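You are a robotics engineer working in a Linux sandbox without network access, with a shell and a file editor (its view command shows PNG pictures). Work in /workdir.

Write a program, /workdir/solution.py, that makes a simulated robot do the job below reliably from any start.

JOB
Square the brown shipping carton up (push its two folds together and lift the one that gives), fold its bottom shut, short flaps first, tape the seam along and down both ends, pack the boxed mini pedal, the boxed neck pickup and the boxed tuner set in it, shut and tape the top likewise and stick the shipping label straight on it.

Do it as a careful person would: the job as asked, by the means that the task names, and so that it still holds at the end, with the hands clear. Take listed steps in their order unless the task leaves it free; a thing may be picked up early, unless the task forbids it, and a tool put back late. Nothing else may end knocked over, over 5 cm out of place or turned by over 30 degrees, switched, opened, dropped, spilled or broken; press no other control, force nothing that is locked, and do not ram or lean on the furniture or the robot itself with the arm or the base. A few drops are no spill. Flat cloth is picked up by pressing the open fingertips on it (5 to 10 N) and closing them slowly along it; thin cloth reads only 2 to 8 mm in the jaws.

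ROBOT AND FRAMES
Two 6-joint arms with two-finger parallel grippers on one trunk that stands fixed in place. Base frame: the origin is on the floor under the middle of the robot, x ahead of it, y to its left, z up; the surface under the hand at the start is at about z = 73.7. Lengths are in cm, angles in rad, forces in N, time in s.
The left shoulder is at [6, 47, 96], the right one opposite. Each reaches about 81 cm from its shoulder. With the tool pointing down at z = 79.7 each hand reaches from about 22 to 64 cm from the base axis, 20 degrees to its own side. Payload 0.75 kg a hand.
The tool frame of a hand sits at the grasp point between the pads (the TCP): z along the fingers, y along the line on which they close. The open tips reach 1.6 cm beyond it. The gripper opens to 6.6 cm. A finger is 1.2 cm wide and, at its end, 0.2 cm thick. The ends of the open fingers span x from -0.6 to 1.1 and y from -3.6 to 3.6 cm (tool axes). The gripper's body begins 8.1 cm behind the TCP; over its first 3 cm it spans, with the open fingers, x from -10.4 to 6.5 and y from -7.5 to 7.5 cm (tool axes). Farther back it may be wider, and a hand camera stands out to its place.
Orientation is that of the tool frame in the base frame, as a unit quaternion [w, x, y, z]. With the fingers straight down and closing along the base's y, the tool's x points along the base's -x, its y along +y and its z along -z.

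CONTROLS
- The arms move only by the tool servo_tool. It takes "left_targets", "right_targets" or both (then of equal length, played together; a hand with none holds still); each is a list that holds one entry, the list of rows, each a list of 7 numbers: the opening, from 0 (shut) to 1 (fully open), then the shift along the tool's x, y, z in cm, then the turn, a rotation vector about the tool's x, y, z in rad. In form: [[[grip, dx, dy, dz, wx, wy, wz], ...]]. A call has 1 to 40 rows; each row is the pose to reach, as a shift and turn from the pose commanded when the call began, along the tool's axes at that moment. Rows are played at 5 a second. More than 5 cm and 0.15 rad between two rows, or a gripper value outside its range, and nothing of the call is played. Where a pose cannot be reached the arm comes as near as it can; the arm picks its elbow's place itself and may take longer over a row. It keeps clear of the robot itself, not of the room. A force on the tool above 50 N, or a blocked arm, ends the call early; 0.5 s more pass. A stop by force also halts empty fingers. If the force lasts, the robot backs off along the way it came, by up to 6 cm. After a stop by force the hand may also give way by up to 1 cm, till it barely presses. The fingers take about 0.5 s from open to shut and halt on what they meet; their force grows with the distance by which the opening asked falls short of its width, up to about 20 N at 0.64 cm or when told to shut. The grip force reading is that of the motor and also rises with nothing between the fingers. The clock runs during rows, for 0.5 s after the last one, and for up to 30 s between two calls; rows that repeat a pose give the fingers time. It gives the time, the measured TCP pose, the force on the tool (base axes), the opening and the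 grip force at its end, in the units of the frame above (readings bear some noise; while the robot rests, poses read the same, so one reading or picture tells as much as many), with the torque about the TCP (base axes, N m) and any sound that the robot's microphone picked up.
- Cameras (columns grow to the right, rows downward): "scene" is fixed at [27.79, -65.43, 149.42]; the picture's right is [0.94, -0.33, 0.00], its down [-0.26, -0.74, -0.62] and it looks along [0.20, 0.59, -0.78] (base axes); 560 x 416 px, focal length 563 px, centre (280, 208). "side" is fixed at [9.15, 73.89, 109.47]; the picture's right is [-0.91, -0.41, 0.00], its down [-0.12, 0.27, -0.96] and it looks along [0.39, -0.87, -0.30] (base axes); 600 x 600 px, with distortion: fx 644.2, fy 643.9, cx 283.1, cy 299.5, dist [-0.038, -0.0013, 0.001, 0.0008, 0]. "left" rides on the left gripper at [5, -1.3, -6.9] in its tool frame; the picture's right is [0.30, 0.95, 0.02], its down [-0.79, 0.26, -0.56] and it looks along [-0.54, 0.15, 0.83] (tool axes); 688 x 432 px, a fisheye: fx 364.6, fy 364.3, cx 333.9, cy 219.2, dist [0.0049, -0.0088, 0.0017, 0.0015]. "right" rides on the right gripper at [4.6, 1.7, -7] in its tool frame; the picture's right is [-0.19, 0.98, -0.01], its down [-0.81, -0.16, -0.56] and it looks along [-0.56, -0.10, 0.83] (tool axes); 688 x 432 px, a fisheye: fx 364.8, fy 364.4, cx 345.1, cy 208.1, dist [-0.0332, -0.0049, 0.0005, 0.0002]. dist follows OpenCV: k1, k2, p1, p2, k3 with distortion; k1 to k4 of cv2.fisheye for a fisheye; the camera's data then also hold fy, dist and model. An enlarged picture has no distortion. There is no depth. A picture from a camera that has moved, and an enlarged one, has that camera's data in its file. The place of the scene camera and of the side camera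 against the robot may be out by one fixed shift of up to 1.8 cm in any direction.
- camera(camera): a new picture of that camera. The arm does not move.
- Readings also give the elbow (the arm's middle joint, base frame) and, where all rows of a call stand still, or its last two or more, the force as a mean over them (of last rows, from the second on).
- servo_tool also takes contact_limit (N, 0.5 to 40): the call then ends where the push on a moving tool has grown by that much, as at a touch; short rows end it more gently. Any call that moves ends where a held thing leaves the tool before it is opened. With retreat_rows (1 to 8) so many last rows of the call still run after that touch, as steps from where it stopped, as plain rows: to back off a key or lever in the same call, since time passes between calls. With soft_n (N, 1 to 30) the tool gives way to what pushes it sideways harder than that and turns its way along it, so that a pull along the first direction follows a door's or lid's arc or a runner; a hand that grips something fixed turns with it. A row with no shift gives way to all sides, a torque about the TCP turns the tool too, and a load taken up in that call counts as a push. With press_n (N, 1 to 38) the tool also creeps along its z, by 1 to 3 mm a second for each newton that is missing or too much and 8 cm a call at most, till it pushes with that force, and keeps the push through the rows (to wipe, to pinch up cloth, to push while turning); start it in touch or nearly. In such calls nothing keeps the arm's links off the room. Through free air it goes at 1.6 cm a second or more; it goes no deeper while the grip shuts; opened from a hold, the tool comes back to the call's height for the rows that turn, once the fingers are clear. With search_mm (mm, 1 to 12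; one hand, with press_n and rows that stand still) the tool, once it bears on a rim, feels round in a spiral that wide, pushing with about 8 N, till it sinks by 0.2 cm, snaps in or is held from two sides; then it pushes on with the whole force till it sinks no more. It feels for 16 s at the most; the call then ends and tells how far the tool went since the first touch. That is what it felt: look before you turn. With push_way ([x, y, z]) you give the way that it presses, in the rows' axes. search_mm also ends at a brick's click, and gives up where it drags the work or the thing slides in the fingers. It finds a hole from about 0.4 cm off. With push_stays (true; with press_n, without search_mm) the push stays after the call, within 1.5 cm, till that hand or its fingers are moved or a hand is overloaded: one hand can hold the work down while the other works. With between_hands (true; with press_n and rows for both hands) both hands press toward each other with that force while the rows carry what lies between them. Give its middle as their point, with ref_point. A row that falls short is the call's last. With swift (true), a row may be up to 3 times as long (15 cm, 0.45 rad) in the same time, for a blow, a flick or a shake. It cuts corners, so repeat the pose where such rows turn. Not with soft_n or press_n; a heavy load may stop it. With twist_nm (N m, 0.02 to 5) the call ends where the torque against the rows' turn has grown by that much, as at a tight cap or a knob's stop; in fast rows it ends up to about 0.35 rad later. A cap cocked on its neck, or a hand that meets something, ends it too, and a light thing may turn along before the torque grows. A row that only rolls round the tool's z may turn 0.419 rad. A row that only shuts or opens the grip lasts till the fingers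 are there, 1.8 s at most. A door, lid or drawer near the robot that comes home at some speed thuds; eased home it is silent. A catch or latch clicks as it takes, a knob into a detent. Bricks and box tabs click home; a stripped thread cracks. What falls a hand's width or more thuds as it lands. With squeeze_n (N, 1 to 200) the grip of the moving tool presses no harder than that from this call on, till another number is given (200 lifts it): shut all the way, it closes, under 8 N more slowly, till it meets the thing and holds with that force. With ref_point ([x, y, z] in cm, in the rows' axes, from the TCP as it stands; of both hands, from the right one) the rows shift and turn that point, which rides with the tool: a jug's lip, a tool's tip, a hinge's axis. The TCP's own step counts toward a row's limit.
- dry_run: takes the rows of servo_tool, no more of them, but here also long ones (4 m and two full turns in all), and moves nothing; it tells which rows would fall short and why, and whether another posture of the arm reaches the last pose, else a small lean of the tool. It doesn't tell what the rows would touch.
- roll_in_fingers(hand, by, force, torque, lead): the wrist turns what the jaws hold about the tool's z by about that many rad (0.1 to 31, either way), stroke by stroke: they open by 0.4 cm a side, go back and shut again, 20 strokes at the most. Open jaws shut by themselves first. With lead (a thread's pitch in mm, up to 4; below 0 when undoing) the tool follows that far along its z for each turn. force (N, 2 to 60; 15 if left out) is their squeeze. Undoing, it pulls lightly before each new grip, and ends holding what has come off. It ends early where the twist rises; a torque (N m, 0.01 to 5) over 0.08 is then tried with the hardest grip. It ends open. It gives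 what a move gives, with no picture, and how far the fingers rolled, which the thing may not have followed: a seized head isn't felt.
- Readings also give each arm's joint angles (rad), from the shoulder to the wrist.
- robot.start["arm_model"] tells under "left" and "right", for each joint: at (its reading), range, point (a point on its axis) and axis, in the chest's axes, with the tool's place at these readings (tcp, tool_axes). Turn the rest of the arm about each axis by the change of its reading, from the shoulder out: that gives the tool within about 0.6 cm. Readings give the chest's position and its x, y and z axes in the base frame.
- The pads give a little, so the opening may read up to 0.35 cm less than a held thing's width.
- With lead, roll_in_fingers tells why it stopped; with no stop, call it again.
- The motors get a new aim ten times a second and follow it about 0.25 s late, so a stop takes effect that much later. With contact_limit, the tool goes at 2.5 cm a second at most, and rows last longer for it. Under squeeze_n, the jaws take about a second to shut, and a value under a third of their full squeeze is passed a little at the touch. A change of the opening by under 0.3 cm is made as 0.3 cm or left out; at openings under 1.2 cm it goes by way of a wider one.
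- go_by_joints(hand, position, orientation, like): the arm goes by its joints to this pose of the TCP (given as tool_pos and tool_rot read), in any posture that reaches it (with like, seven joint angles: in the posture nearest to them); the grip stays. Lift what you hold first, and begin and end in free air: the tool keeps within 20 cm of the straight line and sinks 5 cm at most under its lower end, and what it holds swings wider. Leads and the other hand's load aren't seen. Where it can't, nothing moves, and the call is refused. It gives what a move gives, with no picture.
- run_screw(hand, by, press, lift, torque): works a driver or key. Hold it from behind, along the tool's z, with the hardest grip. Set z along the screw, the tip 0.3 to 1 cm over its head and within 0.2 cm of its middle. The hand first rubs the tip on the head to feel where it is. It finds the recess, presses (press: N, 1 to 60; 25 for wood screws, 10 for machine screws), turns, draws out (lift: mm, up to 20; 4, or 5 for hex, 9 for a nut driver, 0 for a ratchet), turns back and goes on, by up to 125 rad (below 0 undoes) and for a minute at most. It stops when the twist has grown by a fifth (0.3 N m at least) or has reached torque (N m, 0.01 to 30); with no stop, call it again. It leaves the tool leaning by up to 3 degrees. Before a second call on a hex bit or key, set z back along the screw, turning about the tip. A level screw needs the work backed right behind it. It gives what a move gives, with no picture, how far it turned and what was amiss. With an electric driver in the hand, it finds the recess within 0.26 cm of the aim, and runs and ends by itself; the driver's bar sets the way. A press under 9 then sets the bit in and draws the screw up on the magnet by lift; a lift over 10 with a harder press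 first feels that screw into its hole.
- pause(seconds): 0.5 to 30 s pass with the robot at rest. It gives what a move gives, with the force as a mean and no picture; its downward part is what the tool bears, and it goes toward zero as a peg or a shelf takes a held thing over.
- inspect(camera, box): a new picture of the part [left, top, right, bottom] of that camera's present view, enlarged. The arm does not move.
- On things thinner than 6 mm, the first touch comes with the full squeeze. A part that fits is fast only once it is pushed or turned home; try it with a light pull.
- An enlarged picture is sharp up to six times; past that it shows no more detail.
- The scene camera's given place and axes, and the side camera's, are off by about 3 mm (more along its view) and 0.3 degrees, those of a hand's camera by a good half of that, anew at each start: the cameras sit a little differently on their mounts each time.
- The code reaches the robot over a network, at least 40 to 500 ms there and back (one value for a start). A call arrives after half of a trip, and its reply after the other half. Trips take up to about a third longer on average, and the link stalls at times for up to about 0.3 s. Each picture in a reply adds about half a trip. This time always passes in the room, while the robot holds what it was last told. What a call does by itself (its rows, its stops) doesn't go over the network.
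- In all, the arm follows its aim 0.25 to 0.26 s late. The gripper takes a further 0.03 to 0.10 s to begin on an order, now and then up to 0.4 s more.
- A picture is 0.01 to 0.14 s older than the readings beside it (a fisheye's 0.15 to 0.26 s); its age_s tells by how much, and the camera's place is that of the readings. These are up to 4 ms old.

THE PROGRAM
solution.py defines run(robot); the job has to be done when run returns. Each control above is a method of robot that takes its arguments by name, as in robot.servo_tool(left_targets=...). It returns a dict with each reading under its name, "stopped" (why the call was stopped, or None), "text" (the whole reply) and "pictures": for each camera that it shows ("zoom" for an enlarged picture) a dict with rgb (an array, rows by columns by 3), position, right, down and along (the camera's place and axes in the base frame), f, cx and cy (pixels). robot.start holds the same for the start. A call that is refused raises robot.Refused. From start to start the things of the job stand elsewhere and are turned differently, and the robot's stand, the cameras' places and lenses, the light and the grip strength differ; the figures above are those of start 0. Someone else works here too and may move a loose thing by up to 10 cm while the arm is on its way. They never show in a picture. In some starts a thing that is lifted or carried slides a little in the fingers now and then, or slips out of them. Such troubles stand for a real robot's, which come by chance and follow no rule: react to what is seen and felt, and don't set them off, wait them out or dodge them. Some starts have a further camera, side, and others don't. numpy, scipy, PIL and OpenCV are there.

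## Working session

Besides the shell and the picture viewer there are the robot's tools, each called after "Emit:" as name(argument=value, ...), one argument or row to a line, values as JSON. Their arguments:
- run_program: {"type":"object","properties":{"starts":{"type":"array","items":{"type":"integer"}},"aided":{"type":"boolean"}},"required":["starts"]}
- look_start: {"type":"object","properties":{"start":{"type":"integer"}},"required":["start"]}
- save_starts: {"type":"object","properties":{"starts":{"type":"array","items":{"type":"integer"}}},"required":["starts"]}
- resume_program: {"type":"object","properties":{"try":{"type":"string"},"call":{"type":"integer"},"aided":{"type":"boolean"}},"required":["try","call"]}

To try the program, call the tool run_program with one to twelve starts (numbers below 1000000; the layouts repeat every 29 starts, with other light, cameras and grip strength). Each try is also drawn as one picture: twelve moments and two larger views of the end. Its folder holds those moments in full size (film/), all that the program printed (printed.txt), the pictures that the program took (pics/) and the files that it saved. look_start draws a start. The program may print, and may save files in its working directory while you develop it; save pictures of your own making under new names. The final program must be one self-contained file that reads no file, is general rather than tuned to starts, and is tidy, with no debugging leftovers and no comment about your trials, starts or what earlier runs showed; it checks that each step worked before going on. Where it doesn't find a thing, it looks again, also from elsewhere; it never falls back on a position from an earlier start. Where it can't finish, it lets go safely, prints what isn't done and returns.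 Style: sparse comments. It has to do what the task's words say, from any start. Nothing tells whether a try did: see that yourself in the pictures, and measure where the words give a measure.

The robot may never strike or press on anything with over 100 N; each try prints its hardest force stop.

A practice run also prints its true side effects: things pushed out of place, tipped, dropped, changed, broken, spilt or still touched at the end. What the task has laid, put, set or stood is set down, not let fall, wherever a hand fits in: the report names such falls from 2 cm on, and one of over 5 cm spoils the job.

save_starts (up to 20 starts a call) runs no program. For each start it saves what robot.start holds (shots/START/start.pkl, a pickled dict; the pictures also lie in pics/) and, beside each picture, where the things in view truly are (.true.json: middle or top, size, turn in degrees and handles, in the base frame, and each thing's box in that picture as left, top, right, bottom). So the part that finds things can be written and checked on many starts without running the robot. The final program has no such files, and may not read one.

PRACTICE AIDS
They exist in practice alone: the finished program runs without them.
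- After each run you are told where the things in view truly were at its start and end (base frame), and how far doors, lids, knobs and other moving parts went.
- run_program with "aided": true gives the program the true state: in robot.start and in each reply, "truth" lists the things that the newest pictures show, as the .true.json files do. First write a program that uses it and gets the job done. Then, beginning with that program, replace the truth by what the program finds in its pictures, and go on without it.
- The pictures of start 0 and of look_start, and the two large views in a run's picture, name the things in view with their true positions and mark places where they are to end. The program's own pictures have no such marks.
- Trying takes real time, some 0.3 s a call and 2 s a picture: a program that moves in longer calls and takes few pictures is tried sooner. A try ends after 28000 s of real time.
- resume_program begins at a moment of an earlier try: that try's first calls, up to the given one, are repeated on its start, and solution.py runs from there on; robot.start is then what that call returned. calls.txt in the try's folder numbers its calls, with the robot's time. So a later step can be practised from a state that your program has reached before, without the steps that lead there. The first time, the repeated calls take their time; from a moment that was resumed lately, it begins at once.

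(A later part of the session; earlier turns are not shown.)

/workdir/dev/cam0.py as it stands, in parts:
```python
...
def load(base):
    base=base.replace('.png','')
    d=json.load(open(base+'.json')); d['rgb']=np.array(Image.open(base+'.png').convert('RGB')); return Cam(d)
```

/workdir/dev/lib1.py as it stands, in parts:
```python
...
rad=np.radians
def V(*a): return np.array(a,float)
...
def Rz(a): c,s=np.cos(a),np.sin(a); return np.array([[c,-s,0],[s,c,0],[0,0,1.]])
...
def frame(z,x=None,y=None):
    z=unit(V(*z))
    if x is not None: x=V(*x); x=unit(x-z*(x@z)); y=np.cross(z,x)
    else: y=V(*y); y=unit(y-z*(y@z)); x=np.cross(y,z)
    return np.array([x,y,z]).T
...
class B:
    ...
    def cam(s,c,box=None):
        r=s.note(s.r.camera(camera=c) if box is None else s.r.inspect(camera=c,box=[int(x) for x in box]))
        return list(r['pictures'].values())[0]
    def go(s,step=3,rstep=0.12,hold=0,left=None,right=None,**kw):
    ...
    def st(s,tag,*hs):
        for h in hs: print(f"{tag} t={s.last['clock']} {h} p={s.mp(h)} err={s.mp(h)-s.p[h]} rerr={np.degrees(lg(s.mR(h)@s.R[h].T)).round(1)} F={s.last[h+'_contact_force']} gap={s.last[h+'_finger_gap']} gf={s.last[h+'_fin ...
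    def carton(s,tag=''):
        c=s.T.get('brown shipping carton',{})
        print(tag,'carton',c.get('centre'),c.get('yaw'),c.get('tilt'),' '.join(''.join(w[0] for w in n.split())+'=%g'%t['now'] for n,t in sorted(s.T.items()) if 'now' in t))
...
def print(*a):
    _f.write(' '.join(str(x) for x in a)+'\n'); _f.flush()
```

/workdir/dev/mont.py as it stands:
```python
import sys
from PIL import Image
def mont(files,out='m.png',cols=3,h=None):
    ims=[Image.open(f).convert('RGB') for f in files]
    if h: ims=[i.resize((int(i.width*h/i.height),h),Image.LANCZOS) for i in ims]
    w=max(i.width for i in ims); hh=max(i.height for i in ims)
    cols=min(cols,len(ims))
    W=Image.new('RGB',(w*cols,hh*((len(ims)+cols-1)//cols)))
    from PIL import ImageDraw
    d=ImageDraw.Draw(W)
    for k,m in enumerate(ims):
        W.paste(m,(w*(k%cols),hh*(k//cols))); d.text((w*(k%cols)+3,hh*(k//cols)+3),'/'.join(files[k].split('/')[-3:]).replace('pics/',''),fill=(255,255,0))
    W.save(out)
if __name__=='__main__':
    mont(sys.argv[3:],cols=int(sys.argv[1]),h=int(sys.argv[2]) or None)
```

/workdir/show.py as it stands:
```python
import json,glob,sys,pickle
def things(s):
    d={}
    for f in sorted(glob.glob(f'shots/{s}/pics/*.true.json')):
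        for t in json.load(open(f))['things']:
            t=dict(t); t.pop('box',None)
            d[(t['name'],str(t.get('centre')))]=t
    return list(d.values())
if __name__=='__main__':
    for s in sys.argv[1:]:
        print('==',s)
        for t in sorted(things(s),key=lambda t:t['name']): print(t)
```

View /workdir/m.png

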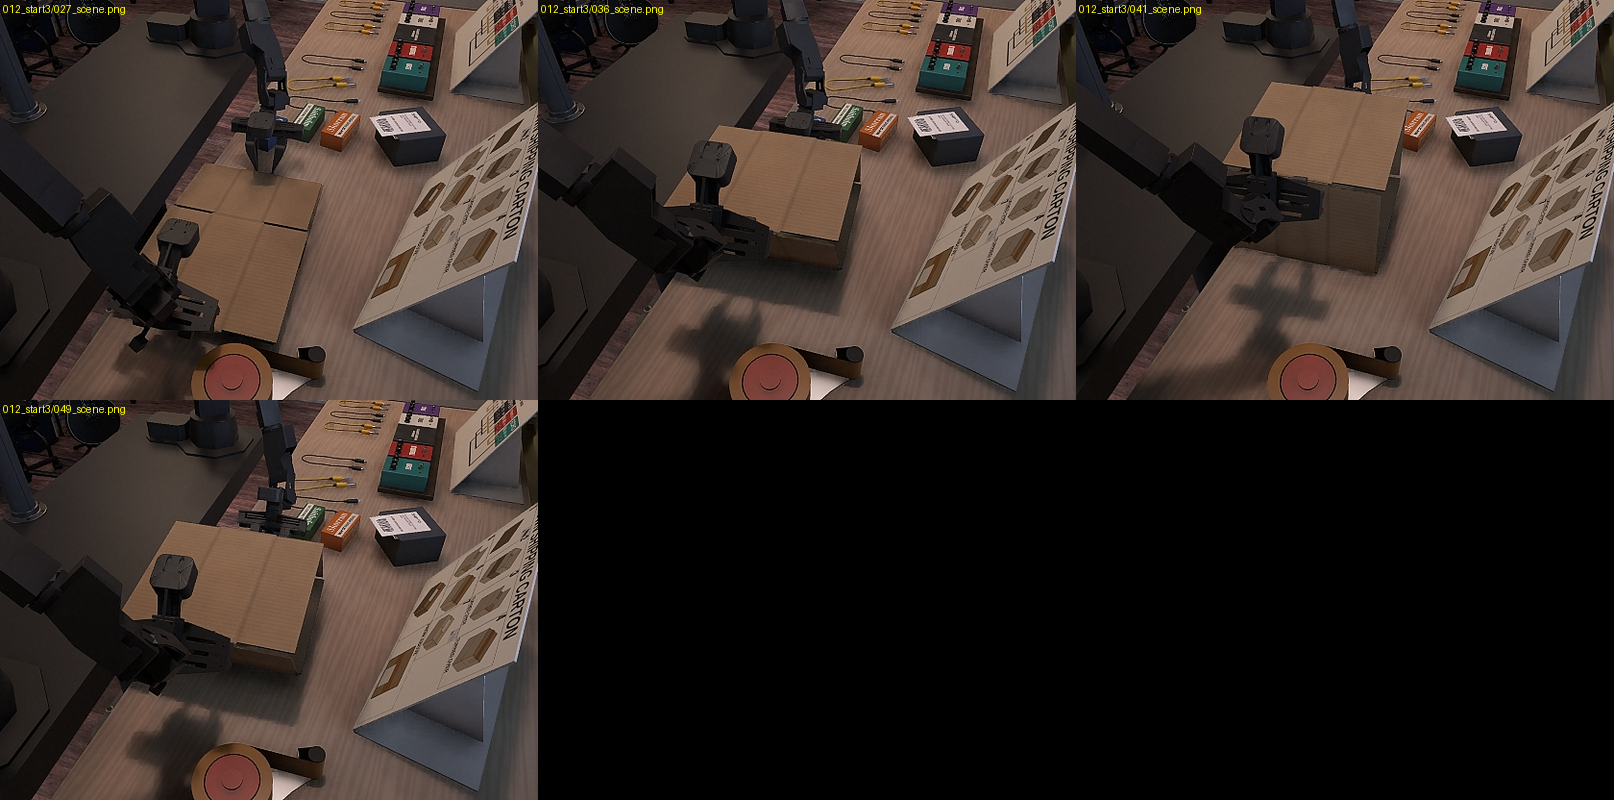

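```bash
cd /workdir; ls; cat dev/lib1.py; echo ------; cat dev/e.py
```

```text
dev
last.sh
m.png
m1.png
out.sh
out.txt
pics
runs
shots
show.py
solution.py
start0
import numpy as np, cv2, json, pickle
from scipy.spatial.transform import Rotation as Rot
np.set_printoptions(precision=2,suppress=True,linewidth=200)
rad=np.radians
def V(*a): return np.array(a,float)
def unit(v): return v/np.linalg.norm(v)
def quat_R(q): return Rot.from_quat([q[1],q[2],q[3],q[0]]).as_matrix()
def rv(w): return Rot.from_rotvec(w).as_matrix()
def lg(R): return Rot.from_matrix(R).as_rotvec()
def Rz(a): c,s=np.cos(a),np.sin(a); return np.array([[c,-s,0],[s,c,0],[0,0,1.]])
def Ry(a): c,s=np.cos(a),np.sin(a); return np.array([[c,0,s],[0,1.,0],[-s,0,c]])
def Rx(a): c,s=np.cos(a),np.sin(a); return np.array([[1.,0,0],[0,c,-s],[0,s,c]])
DOWN=np.array([[-1.,0,0],[0,1,0],[0,0,-1]])
M0=np.array([[0,0,1.],[0,1,0],[-1,0,0]])
UP=V(0,0,1)
def frame(z,x=None,y=None):
    z=unit(V(*z))
    if x is not None: x=V(*x); x=unit(x-z*(x@z)); y=np.cross(z,x)
    else: y=V(*y); y=unit(y-z*(y@z)); x=np.cross(y,z)
    return np.array([x,y,z]).T
SH={'left':V(6,47,96),'right':V(6,-47,96)}
SG={'left':V(-1,1,1,-1,1,-1),'right':np.ones(6)}
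LO=V(-3.054,-1.815,0.035,-3.054,-1.8326,-3.054); HI=V(3.054,1.2217,3.1067,3.054,2.199,3.054)
def fk(h,q,full=False):
    A=Rz(q[0])@Ry(q[1]); e=SH[h]+A@V(5.955,0,30); Bm=A@Ry(q[2]-np.pi/2); w=e+Bm@V(30,0,0)
    R=Bm@Rx(q[3])@Ry(q[4])@Rx(q[5])@M0
    return (w+20*R[:,2],R,e,w) if full else (w+20*R[:,2],R)
def ik(h,p,R,flip=False):
    w=p-20*R[:,2]-SH[h]; r=np.hypot(w[0],w[1]); d=np.hypot(r,w[2]); L=np.hypot(5.955,30); o=np.arctan2(5.955,30)
    if d>L+30-1e-3: return None
    q1=np.arctan2(w[1],w[0]); a=np.arccos((L*L+d*d-900)/(2*L*d)); b=np.arccos((L*L+900-d*d)/(60*L))
    q2=np.arctan2(r,w[2])-a-o; q3=np.pi-b+o
    W=(Rz(q1)@Ry(q2+q3-np.pi/2)).T@R@M0.T
    q5=np.arccos(np.clip(W[0,0],-1,1)); s=-1 if flip else 1
    return V(q1,q2,q3,np.arctan2(s*W[1,0],-s*W[2,0]),s*q5,np.arctan2(s*W[0,1],s*W[0,2]))
class B:
    def __init__(s,robot):
        s.r=robot; s.last=robot.start; s.T={}; s.log=[]; s.note(robot.start)
        s.p={};s.R={};s.g={}
        if 'left_tool_pos' not in s.last: s.last=robot.pause(seconds=0.5)
        for h in('left','right'):
            s.sync(h); s.g[h]=0. if s.last[h+'_finger_force']>3 else min(1,s.last[h+'_finger_gap']/6.6)
    def note(s,r):
        for t in r.get('truth',[]): s.T[t['name'].replace('brown shipping carton ','')]=t
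        return r
    def mp(s,h): return np.array(s.last[h+'_tool_pos'])
    def mR(s,h): return quat_R(s.last[h+'_tool_rot'])
    def q(s,h): return np.delete(s.last[h+'_joint angles'],2)*SG[h]
    def sync(s,h): s.p[h]=s.mp(h); s.R[h]=s.mR(h)
    def cam(s,c,box=None):
        r=s.note(s.r.camera(camera=c) if box is None else s.r.inspect(camera=c,box=[int(x) for x in box]))
        return list(r['pictures'].values())[0]
    def go(s,step=3,rstep=0.12,hold=0,left=None,right=None,**kw):
        paths={h:P if isinstance(P,list) else [P] for h,P in(('left',left),('right',right)) if P is not None}
        cur={h:(s.p[h],s.R[h],s.g[h]) for h in paths}; rows={h:[] for h in paths}
        for k in range(max(len(P) for P in paths.values())):
            tg={}; n=1
            for h,P in paths.items():
                w=list(P[min(k,len(P)-1)])+[None]*2
                tg[h]=tuple(cur[h][i] if w[i] is None else (np.array(w[i],float) if i<2 else w[i]) for i in range(3))
                n=int(max(n,np.ceil(np.linalg.norm(tg[h][0]-cur[h][0])/step-1e-6),np.ceil(np.linalg.norm(lg(cur[h][1].T@tg[h][1]))/rstep-1e-6)))
            for h in paths:
                w=lg(cur[h][1].T@tg[h][1])
                rows[h]+=[(cur[h][0]+(tg[h][0]-cur[h][0])*(i+1)/n,cur[h][1]@rv(w*(i+1)/n),tg[h][2]) for i in range(n)]
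            cur=tg
        for h in rows: rows[h]+=[rows[h][-1]]*hold
        N=len(rows[h])
        for i in range(0,N,40):
            a={h+'_targets':[[[float(x) for x in (g,*(s.R[h].T@(p-s.p[h])),*lg(s.R[h].T@R))] for p,R,g in rows[h][i:i+40]]] for h in rows}
            s.last=s.note(s.r.servo_tool(**a,**kw)); p0=dict(s.p)
            for h in rows: s.p[h],s.R[h],s.g[h]=rows[h][min(N,i+40)-1]
            extra=[l for l in s.last['text'].split('\n') if not l.startswith(('left_','right_','clock','chest','left joints','right joints','stops so far','stopped'))]
            if extra: print('  !',extra)
            if s.last['stopped']:
                print('  STOP',s.last['stopped'][:100])
                for h in rows:
                    if "row's line" in s.last['stopped']:
                        P=np.array([p0[h]]+[r[0] for r in rows[h][i:i+40]]); Q=np.concatenate([np.linspace(P[j],P[j+1],20) for j in range(len(P)-1)])
                        j=np.argmin(np.linalg.norm(Q-s.mp(h),axis=1)); s.p[h]=Q[j]; s.R[h]=rows[h][i+j//20][1]
                    else: s.sync(h)
                return False
            if 'press_n' not in kw: s.log.append({h:(s.p[h],s.R[h],s.q(h),s.last[h+'_contact_force'],s.last[h+'_moment'],s.mp(h),s.mR(h)) for h in rows}); pickle.dump(s.log,open('log.pkl','wb'))
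        return True
    def touch(s,h,d=(0,0,-1),far=4,st=0.3):
        d=V(*d); lag=[]; F=[]; start=s.p[h]
        for i in range(int(far/st)):
            lag.append((s.p[h]-s.mp(h))@d); F.append(-V(*s.last[h+'_contact_force'])@d)
            if len(lag)>1 and (lag[-1]-min(lag[-3:])>0.35 and F[-1]-min(F[-3:])>2 or F[-1]-min(F[-3:])>8): break
            s.go(**{h:(s.p[h]+d*st,)})
        print('touch',h,np.array(lag),np.array(F))
    def settle(s,n=1,**tg):
        for i in range(n):
            s.go(**{h:(s.p[h]+V(*t[0])-s.mp(h),t[1]@s.mR(h).T@s.R[h]) for h,t in tg.items()})
    def st(s,tag,*hs):
        for h in hs: print(f"{tag} t={s.last['clock']} {h} p={s.mp(h)} err={s.mp(h)-s.p[h]} rerr={np.degrees(lg(s.mR(h)@s.R[h].T)).round(1)} F={s.last[h+'_contact_force']} gap={s.last[h+'_finger_gap']} gf={s.last[h+'_finger_force']}")
    def carton(s,tag=''):
        c=s.T.get('brown shipping carton',{})
        print(tag,'carton',c.get('centre'),c.get('yaw'),c.get('tilt'),' '.join(''.join(w[0] for w in n.split())+'=%g'%t['now'] for n,t in sorted(s.T.items()) if 'now' in t))
_f=open('out.txt','w')
def print(*a):
    _f.write(' '.join(str(x) for x in a)+'\n'); _f.flush()
------
def run(robot):
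    b=B(robot); print(list(robot.start))
    for c in('scene','right','left'): b.cam(c)
    z0=74.3
    c=b.T['brown shipping carton']; a=rad(c['yaw']+90); A=Rz(a); C=V(*c['centre'][:2],z0)
    W=lambda *p: C+A@V(*p)
    RR=lambda t:A@frame([0,np.sin(t),-np.cos(t)],x=[0,-1,0]); tip=V(-0.6,0,1.6)
    def arc(ph,r=16.6,lift=0):
        t=rad(ph); Rn=RR(.35+rad(ph)*0.5)
        return (W(0,-12-r*np.cos(t),0.8+lift+r*np.sin(t))-Rn@tip,Rn)
    for ph in (15,25,35,45,60):
        b.go(right=arc(ph,lift=.5),step=1.); b.st(ph,'right'); b.carton()
    b.cam('scene')
    Rn=A@frame([0,-np.sin(.9),-np.cos(.9)],x=[0,1,0])
    b.go(left=(b.p['left']+b.R['left']@tip-Rn@tip+V(0,0,1.5),Rn)); b.carton()
    for ph in (75,90,80,70,60,50):
        b.go(right=arc(ph),step=1.); b.st(ph,'right'); b.carton()
        if ph==90: b.cam('scene')
    b.go(right=(None,),hold=25); b.carton()
    b.cam('scene')
```

View /workdir/start0/pics/000_scene.png

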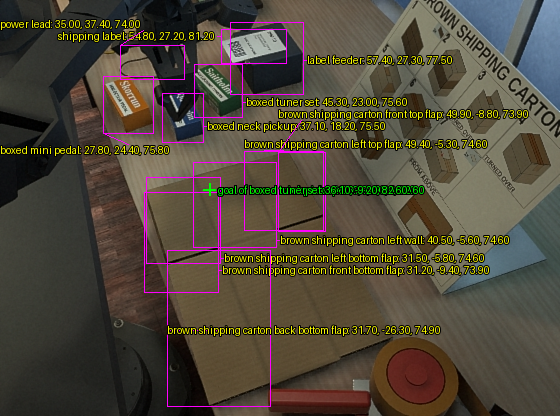

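```bash
cd /workdir; ls runs runs/*/ | head -150; python3 show.py 3; cat runs/012*/calls.txt | tail -30; cat out.sh last.sh
```

```text
runs:
002_start0
003_start2
004_start0
005_start1
006_start0
007_start16
008_start16
009_start2
010_start2
011_start3
012_start3

runs/002_start0/:
calls.txt
film
film.png
pics
printed.txt
solution.py

runs/003_start2/:
calls.txt
film
film.png
pics
printed.txt
solution.py

runs/004_start0/:
calls.txt
film
film.png
pics
printed.txt
solution.py

runs/005_start1/:
calls.txt
film
film.png
pics
printed.txt
solution.py

runs/006_start0/:
calls.txt
film
film.png
log.pkl
pics
printed.txt
solution.py

runs/007_start16/:
calls.txt
film
film.png
log.pkl
out.txt
pics
printed.txt
solution.py

runs/008_start16/:
calls.txt
film
film.png
log.pkl
out.txt
pics
printed.txt
solution.py

runs/009_start2/:
calls.txt
film
film.png
log.pkl
out.txt
pics
printed.txt
solution.py

runs/010_start2/:
calls.txt
film
film.png
log.pkl
out.txt
pics
printed.txt
solution.py

runs/011_start3/:
calls.txt
film
film.png
log.pkl
out.txt
pics
printed.txt
solution.py

runs/012_start3/:
calls.txt
film
film.png
log.pkl
out.txt
pics
printed.txt
solution.py
== 3
{'name': 'boxed mini pedal', 'centre': [46.7, 23.7, 76.4], 'size': [10.8, 5.5, 4.2], 'yaw': 76.0, 'tilt': 0, 'foot_top_z': [74.3, 78.5]}
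{'name': 'boxed neck pickup', 'centre': [30.2, 18.5, 76.1], 'size': [10.0, 5.2, 3.6], 'yaw': -103.0, 'tilt': 0, 'foot_top_z': [74.3, 77.9]}
{'name': 'boxed tuner set', 'centre': [38.3, 25.1, 76.2], 'size': [11.2, 5.0, 3.8], 'yaw': -98.0, 'tilt': 0, 'foot_top_z': [74.3, 78.1]}
{'name': 'brown shipping carton', 'centre': [32.7, -7.9, 74.5], 'size': [24.0, 10.1, 0.4], 'yaw': -90.0, 'tilt': 0, 'foot_top_z': [74.3, 74.7]}
{'name': 'brown shipping carton front bottom flap', 'centre': [23.3, -7.9, 74.5], 'handles': [[19.8, -4.0, 74.5]], 'moves': 'turns', 'axis': [0.0, 1.0, 0.0], 'pivot': [27.6, -7.9, 74.5], 'now': 0.0, 'shut_open': [90.0, 0.0]}
{'name': 'brown shipping carton inside', 'top': [28.2, -7.9, 83.2], 'size': [22.8, 15.8], 'yaw': -90.0}
{'name': 'brown shipping carton left bottom flap', 'centre': [23.7, -4.4, 75.2], 'handles': [[20.2, -7.1, 75.3]], 'moves': 'turns', 'axis': [0.0, -1.0, 0.03], 'pivot': [28.0, -4.4, 75.2], 'now': 0.0, 'shut_open': [90.0, 0.0]}
{'name': 'brown shipping carton left top flap', 'centre': [41.7, -4.4, 75.2], 'handles': [[45.2, -4.4, 75.2]], 'moves': 'turns', 'axis': [0.0, 1.0, -0.03], 'pivot': [37.4, -4.4, 75.2], 'now': 0.0, 'shut_open': [90.0, 0.0]}
{'name': 'brown shipping carton left wall', 'centre': [32.7, -4.4, 75.2], 'moves': 'turns', 'axis': [-1.0, 0.0, 0.0], 'pivot': [32.7, -12.9, 75.3], 'now': 2.0, 'shut_open': [90.0, 0.0]}
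{'name': 'label feeder', 'centre': [62.0, 23.2, 78.1], 'size': [12.0, 11.8, 7.5], 'yaw': -62.0, 'tilt': 0, 'foot_top_z': [74.3, 81.8]}
{'name': 'patch lead', 'centre': [33.4, 46.7, 74.7], 'corners': [[28.1, 46.8, 74.6], [29.9, 42.6, 74.6], [40.8, 47.5, 75.0], [39.1, 50.9, 75.0]], 'top_z': 75.0}
{'name': 'patch plug', 'centre': [43.7, 48.7, 75.0], 'size': [1.4, 1.4, 6.8], 'yaw': -68.0, 'tilt': 90, 'foot_top_z': [74.3, 75.7]}
{'name': 'power lead', 'centre': [36.9, 36.9, 74.6], 'corners': [[30.4, 38.5, 74.5], [30.5, 35.2, 74.5], [44.8, 33.8, 74.9], [45.1, 39.9, 74.9]], 'top_z': 74.9}
{'name': 'power plug', 'centre': [46.8, 33.1, 74.9], 'size': [1.2, 1.2, 4.7], 'yaw': -111.0, 'tilt': 90, 'foot_top_z': [74.3, 75.5]}
{'name': 'power plug', 'centre': [47.1, 40.7, 74.9], 'size': [1.2, 1.2, 4.7], 'yaw': -71.0, 'tilt': 90, 'foot_top_z': [74.3, 75.5]}
{'name': 'shipping label', 'centre': [59.7, 22.0, 81.8], 'size': [7.6, 11.4, 0.0], 'yaw': -62.0, 'tilt': 0, 'foot_top_z': [81.8, 81.9]}
11 14.0 s servo_tool
12 15.0 s servo_tool
13 16.0 s servo_tool
14 16.9 s servo_tool
15 17.9 s servo_tool
16 18.9 s servo_tool
17 19.9 s servo_tool
18 20.9 s servo_tool
19 23.3 s servo_tool
20 25.4 s servo_tool
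21 27.5 s servo_tool
22 27.8 s camera
23 28.2 s camera
24 28.6 s camera
25 30.2 s servo_tool
26 31.6 s servo_tool
27 33.0 s servo_tool
28 34.4 s servo_tool
29 36.2 s servo_tool
30 36.5 s camera
31 38.9 s servo_tool
32 40.8 s servo_tool
33 42.6 s servo_tool
34 42.8 s camera
35 44.4 s servo_tool
36 45.8 s servo_tool
37 47.2 s servo_tool
38 48.5 s servo_tool
39 54.6 s servo_tool
40 54.8 s camera
#!/bin/bash
D=$(ls -d runs/* | tail -1); cut -c1-${1:-200} $D/out.txt
#!/bin/bash
# usage: last.sh cols height [pattern]
D=$(ls -d runs/* | tail -1)
python3 dev/mont.py $1 $2 $(ls $D/pics/*.png | grep -v "/000_" | grep -E "${3:-.}")
```

```bash
cd /workdir; ls runs/002_start0/pics runs/003_start2/pics runs/012_start3/pics; cat runs/012_start3/out.txt | cut -c1-200
```

```text
runs/002_start0/pics:
000_left.json
000_left.png
000_right.json
000_right.png
000_scene.json
000_scene.png
000_side.json
000_side.png
001_zoom.json
001_zoom.png
003_right.json
003_right.png
006_right.json
006_right.png
008_right.json
008_right.png

runs/003_start2/pics:
000_left.json
000_left.png
000_right.json
000_right.png
000_scene.json
000_scene.png
000_side.json
000_side.png
001_zoom.json
001_zoom.png
002_zoom.json
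002_zoom.png
003_zoom.json
003_zoom.png
004_zoom.json
004_zoom.png
005_zoom.json
005_zoom.png
007_right.json
007_right.png
008_zoom.json
008_zoom.png
011_right.json
011_right.png
012_zoom.json
012_zoom.png
014_right.json
014_right.png
018_right.json
018_right.png

runs/012_start3/pics:
027_scene.json
027_scene.png
028_right.json
028_right.png
029_left.json
029_left.png
036_scene.json
036_scene.png
041_scene.json
041_scene.png
049_scene.json
049_scene.png
['stopped', 'text', 'clock', 'left_tool_pos', 'left_tool_rot', 'left_contact_force', 'left_mean force', 'left_moment', 'left_finger_gap', 'left_finger_force', 'left_joint angles', 'left_elbow', 'right
15 t=30.2 right p=[ 33.59 -36.46  81.06] err=[ 0.18 -0.06  0.02] rerr=[-0.4  0.1 -0.6] F=[0.6, -10.6, -3.9] gap=3.28 gf=0.0
 carton [33.2, -7.1, 74.5] -88.0 0 bbf=0 btf=0 bw=162.9 fbf=0 ftf=0 lbf=0 ltf=0 lw=17.1 rbf=-0 rtf=-0 rw=17.1
25 t=31.6 right p=[ 33.65 -35.53  83.61] err=[ 0.25 -0.02 -0.03] rerr=[-0.6 -0.1 -0.7] F=[-0.5, -10.4, -2.1] gap=3.28 gf=0.0
 carton [33.2, -7.1, 74.5] -87.0 0 bbf=0 btf=0 bw=153.4 fbf=0 ftf=0 lbf=0 ltf=0 lw=26.6 rbf=-0 rtf=-0 rw=26.6
35 t=33.0 right p=[ 33.65 -34.09  86.15] err=[0.28 0.05 0.13] rerr=[-0.3 -0.2 -0.7] F=[-0.9, -9.0, -1.6] gap=3.28 gf=0.0
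 carton [33.2, -7.2, 74.5] -87.0 0 bbf=0 btf=0 bw=143.1 fbf=0 ftf=0 lbf=0 ltf=0 lw=36.9 rbf=-0 rtf=-0 rw=36.9
45 t=34.4 right p=[ 33.68 -32.25  88.31] err=[0.34 0.11 0.2 ] rerr=[-0.3 -0.3 -0.7] F=[0.5, -8.0, 0.4] gap=3.28 gf=0.6
 carton [33.3, -7.2, 74.5] -87.0 0 bbf=0 btf=0 bw=133 fbf=0 ftf=0 lbf=0 ltf=0 lw=47 rbf=-0 rtf=-0 rw=47
60 t=36.2 right p=[ 33.59 -28.72  90.98] err=[0.31 0.29 0.44] rerr=[ 0.1 -0.2 -0.5] F=[-1.3, -6.9, 3.3] gap=3.28 gf=0.0
 carton [33.3, -7.2, 74.5] -87.0 0 bbf=0 btf=0 bw=117 fbf=0 ftf=0 lbf=0 ltf=0 lw=63.1 rbf=-0 rtf=-0 rw=63
 carton [33.7, -7.8, 75.8] -88.0 6 bbf=0 btf=0 bw=107.9 fbf=0 ftf=0 lbf=0 ltf=0 lw=72.1 rbf=-0 rtf=-0 rw=72.1
75 t=40.8 right p=[ 33.56 -24.36  92.56] err=[0.35 0.71 1.07] rerr=[ 0.8 -1.7  0.3] F=[-3.7, -3.5, 8.1] gap=3.32 gf=1.1
 carton [33.7, -7.9, 75.8] -88.0 6 bbf=0 btf=0 bw=92.1 fbf=0 ftf=0 lbf=0 ltf=0 lw=87.9 rbf=-0 rtf=-0 rw=87.9
90 t=42.6 right p=[ 32.8  -20.03  92.4 ] err=[-0.34  0.77  0.57] rerr=[-0.  -0.7  1. ] F=[-4.4, -3.8, 2.5] gap=3.28 gf=0.1
 carton [33.3, -8.3, 75.9] -88.0 7 bbf=0 btf=0 bw=75.2 fbf=0.4 ftf=0 lbf=0 ltf=0 lw=104.8 rbf=-0 rtf=-0 rw=104.8
80 t=44.4 right p=[ 33.02 -22.59  91.88] err=[-0.17  1.08  0.15] rerr=[0.4 0.  1.3] F=[5.1, 1.3, -7.2] gap=3.28 gf=0.0
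 carton [33.3, -8.3, 75.9] -88.0 7 bbf=0 btf=0 bw=83.9 fbf=0.4 ftf=0 lbf=0 ltf=0 lw=96.1 rbf=-0 rtf=-0 rw=96.1
70 t=45.8 right p=[ 33.08 -25.21  91.5 ] err=[-0.16  1.22  0.38] rerr=[ 0.5 -0.4  1.4] F=[8.9, 0.7, -4.6] gap=3.28 gf=0.1
 carton [33.3, -8.3, 75.9] -88.0 6 bbf=0 btf=0 bw=93.6 fbf=0.4 ftf=0 lbf=0 ltf=0 lw=86.4 rbf=-0 rtf=-0 rw=86.4
60 t=47.2 right p=[ 33.25 -27.77  90.4 ] err=[-0.03  1.24  0.36] rerr=[ 0.7 -0.2  1.4] F=[8.5, 0.9, -4.8] gap=3.28 gf=0.0
 carton [33.3, -8.3, 75.8] -88.0 6 bbf=0 btf=0 bw=104.1 fbf=0.4 ftf=0 lbf=0 ltf=0 lw=75.9 rbf=-0 rtf=-0 rw=75.9
50 t=48.5 right p=[ 33.43 -29.99  89.05] err=[0.11 1.33 0.53] rerr=[ 0.6 -0.6  1.5] F=[8.0, 0.1, -1.6] gap=3.28 gf=0.1
 carton [33.3, -8.3, 75.8] -88.0 6 bbf=0 btf=0 bw=113.8 fbf=0.4 ftf=0 lbf=0 ltf=0 lw=66.2 rbf=-0 rtf=-0 rw=66.2
 carton [33.3, -8.3, 75.8] -88.0 6 bbf=0 btf=0 bw=113.9 fbf=0.4 ftf=0 lbf=0 ltf=0 lw=66.1 rbf=-0 rtf=-0 rw=66.1
```

View /workdir/runs/012_start3/film.png

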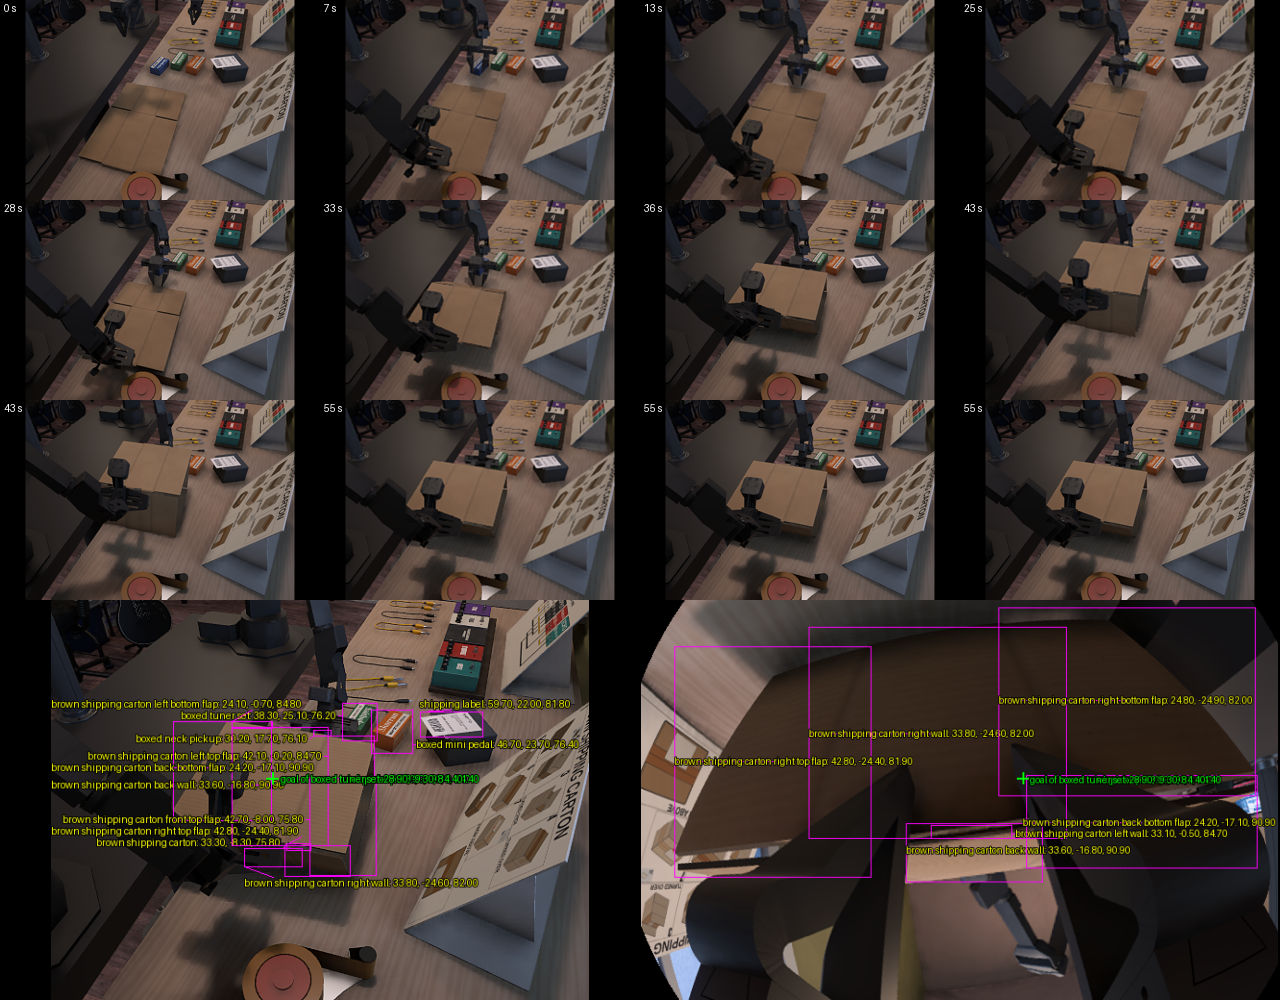

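```bash
cd /workdir; python3 dev/mont.py 2 520 runs/002_start0/pics/001_zoom.png runs/003_start2/pics/001_zoom.png
```

```text
(no output)
```

View /workdir/m.png

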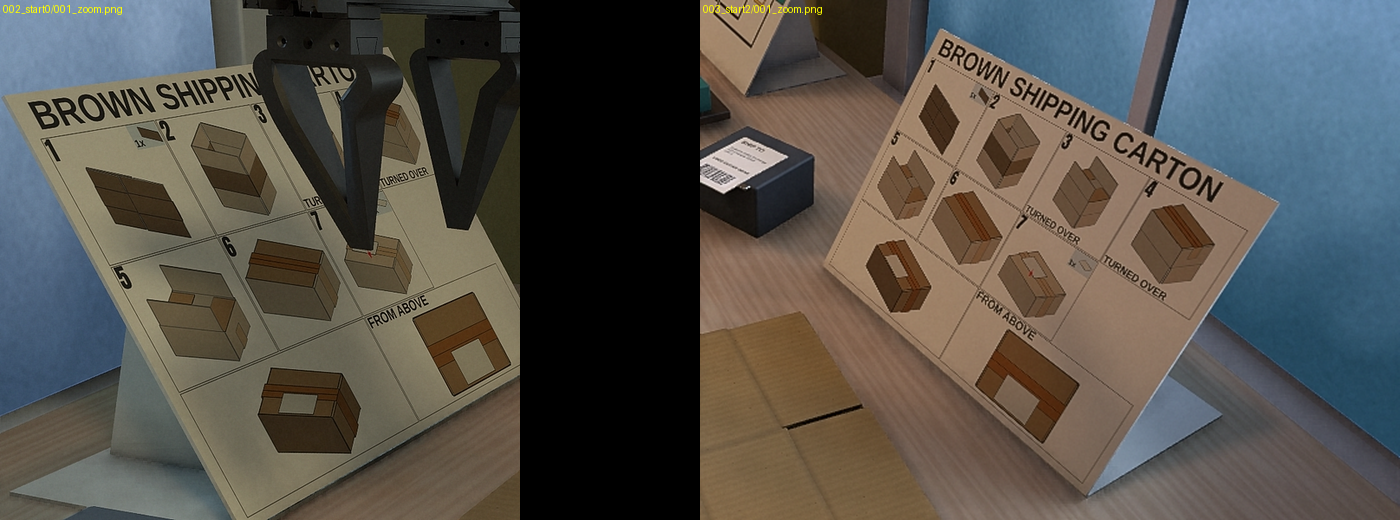

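```bash
cd /workdir; python3 - <<'E'
s=open('dev/lib1.py').read()
s=s.replace('''class B:
    def __init__(s,robot):
        s.r=robot; s.last=robot.start;''','''class Cnt:
    def __init__(s,r,n): s._r=r; s.n=n; s.Refused=r.Refused
    def __getattr__(s,k):
        f=getattr(s._r,k)
        def g(**kw): s.n+=1; return f(**kw)
        return g
class B:
    def __init__(s,robot):
        s.cl={}; s.r=Cnt(robot,RES['n'] if RES else 0); s.last=robot.start;''')
s=s.replace('''min(1,s.last[h+'_finger_gap']/6.6)
''','''min(1,s.last[h+'_finger_gap']/6.6)
        if RES and RES['s']:
            s.p,s.R,s.g,T=pickle.loads(bytes.fromhex(RES['s'])); s.T={**T,**s.T}
    def mark(s,tag=''):
        s.cl[s.r.n]=pickle.dumps((s.p,s.R,s.g,s.T)); pickle.dump(s.cl,open('cl.pkl','wb')); print('== mark',tag,s.r.n)
''')
open('dev/lib1.py','w').write(s)
E
cat > mk.py <<'E'
import sys,pickle,glob,os
res=None
if len(sys.argv)>2:
    d=glob.glob('runs/%03d_*'%int(sys.argv[1]))[0]; n=int(sys.argv[2])
    cl=pickle.load(open(d+'/cl.pkl','rb')) if os.path.exists(d+'/cl.pkl') else {}
    res={'n':n,'s':cl[n].hex() if n in cl else None}; print(d,n,n in cl)
open('solution.py','w').write('RES=%r\n'%res+open('dev/lib1.py').read()+open('dev/e.py').read())
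E
cat > dev/e.py <<'E'
def run(robot):
    b=B(robot)
    for c in('scene','right','side'): b.cam(c)
    z0=74.3
    def fr():
        c=b.T['brown shipping carton']; a=rad(c['yaw']+90); A=Rz(a); C=V(*c['centre'][:2],z0)
        return A,(lambda *p: C+A@V(*p))
    A,W=fr()
    RR=lambda t:A@frame([0,np.sin(t),-np.cos(t)],x=[0,-1,0]); tip=V(-0.6,0,1.6)
    def arc(ph,r=16.6,lift=0):
        t=rad(ph); Rn=RR(.35+rad(min(ph,70))*0.5)
        return (W(0,-12-r*np.cos(t),0.8+lift+r*np.sin(t))-Rn@tip,Rn)
    b.go(right=[arc(p,lift=.5) for p in (15,25,35,45,58)],step=1.); b.carton(58); b.st('','right','left'); b.mark()
    for ph in (45,35,25,15,8):
        b.go(right=arc(ph),step=1.); b.carton(ph)
    b.go(right=[arc(p,15.5) for p in (15,25,35,45,55)],step=1.); b.carton(55)
    b.r.pause(seconds=15)
    for ph in (45,35,25,15,8):
        b.go(right=arc(ph,15.5),step=1.); b.carton(ph)
    b.go(right=[arc(p,15.5) for p in (15,25,35,45)],step=1.); b.carton(45)
    for i in range(3):
        b.go(left=(b.p['left']+V(0,.7,0.2),),step=.4); b.carton('left back'); b.st('','left')
    b.go(left=(b.p['left']+V(0,2,8),),step=1); b.carton('left back')
    b.cam('scene')
E
python3 mk.py 11 21
```

```text
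runs/011_start3 21 False
```

Emit:
resume_program(
  try="011_start3",
  call=21,
  aided=true,
)

```text
start 3: the program ran to its end; ended at 76 s after 22 calls; force stops 0; side effects: ship box right is still touched; ship box back is still touched; ship box left is still touched; picture: runs/013_start3/film.png
truly, at the start (base frame, cm): brown shipping carton middle [32.7, -7.9, 74.5], turned -90.0 degrees; boxed mini pedal middle [46.7, 23.7, 76.4], turned 76.0 degrees; brown shipping carton inside top [28.2, -7.9, 83.2], turned -90.0 degrees; boxed neck pickup middle [30.2, 18.5, 76.1], turned -103.0 degrees; boxed tuner set middle [38.3, 25.1, 76.2], turned -98.0 degrees; shipping label middle [59.7, 22.0, 81.8], turned -62.0 degrees; power plug middle [46.8, 33.1, 74.9], turned -111.0 degrees; power lead middle [36.9, 36.9, 74.6]; label feeder middle [62.0, 23.2, 78.1], turned -62.0 degrees; power plug middle [47.1, 40.7, 74.9], turned -71.0 degrees; brown shipping carton left bottom flap middle [23.7, -4.4, 75.2], turned to 0.0 degrees (shut 90.0, open 0.0); brown shipping carton left wall middle [32.7, -4.4, 75.2], turned to 2.0 degrees (shut 90.0, open 0.0); patch plug middle [43.7, 48.7, 75.0], turned -68.0 degrees; brown shipping carton front bottom flap middle [23.3, -7.9, 74.5], turned to 0.0 degrees (shut 90.0, open 0.0); patch lead middle [33.4, 46.7, 74.7]; brown shipping carton left top flap middle [41.7, -4.4, 75.2], turned to 0.0 degrees (shut 90.0, open 0.0)
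truly, at the end (base frame, cm): brown shipping carton middle [32.3, -4.0, 78.9], turned -86.0 degrees; boxed mini pedal middle [46.7, 23.7, 76.4], turned 76.0 degrees; brown shipping carton inside top [27.9, -6.6, 87.3], turned -86.0 degrees; boxed neck pickup middle [30.2, 18.5, 76.1], turned -103.0 degrees; boxed tuner set middle [38.3, 25.1, 76.2], turned -98.0 degrees; shipping label middle [59.7, 22.0, 81.8], turned -62.0 degrees; brown shipping carton left wall middle [31.9, 0.9, 87.5], turned to 52.3 degrees (shut 90.0, open 0.0); brown shipping carton right wall middle [33.5, -22.5, 81.0], turned to 52.3 degrees (shut 90.0, open 0.0); brown shipping carton left top flap middle [40.8, 1.5, 87.6], turned to 0.0 degrees (shut 90.0, open 0.0); brown shipping carton left bottom flap middle [22.9, 0.3, 87.4], turned to 0.0 degrees (shut 90.0, open 0.0); brown shipping carton back wall middle [33.1, -17.6, 89.6], turned to 127.7 degrees (shut 90.0, open 0.0); brown shipping carton right bottom flap middle [24.5, -23.1, 81.0], turned to -0.0 degrees (shut 90.0, open 0.0); brown shipping carton right top flap middle [42.5, -21.9, 81.1], turned to -0.0 degrees (shut 90.0, open 0.0); brown shipping carton back bottom flap middle [23.7, -18.2, 89.5], turned to 0.0 degrees (shut 90.0, open 0.0); brown shipping carton front top flap middle [41.6, -3.4, 79.0], turned to 0.0 degrees (shut 90.0, open 0.0); brown shipping carton back top flap middle [42.5, -17.0, 89.7], turned to 0.0 degrees (shut 90.0, open 0.0)
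truly, parts that move: brown shipping carton left bottom flap turns from 90 (shut) to 0 (open) degrees: 0 at the start, 0 to 0 on the way, 0 at the end; brown shipping carton left wall turns from 90 (shut) to 0 (open) degrees: 2 at the start, 2 to 61.1 on the way, 52.3 at the end; brown shipping carton front bottom flap turns from 90 (shut) to 0 (open) degrees: 0 at the start, 0 to 0 on the way, 0 at the end; brown shipping carton left top flap turns from 90 (shut) to 0 (open) degrees: 0 at the start, 0 to 0 on the way, 0 at the end; brown shipping carton right wall turns from 90 (shut) to 0 (open) degrees: 5.4 at the start, 5.4 to 61.1 on the way, 52.3 at the end; brown shipping carton right bottom flap turns from 90 (shut) to 0 (open) degrees: -0 at the start, -0 to -0 on the way, -0 at the end; brown shipping carton back wall turns from 90 (shut) to 0 (open) degrees: 174.6 at the start, 118.9 to 174.6 on the way, 127.7 at the end; brown shipping carton right top flap turns from 90 (shut) to 0 (open) degrees: -0 at the start, -0 to -0 on the way, -0 at the end
```

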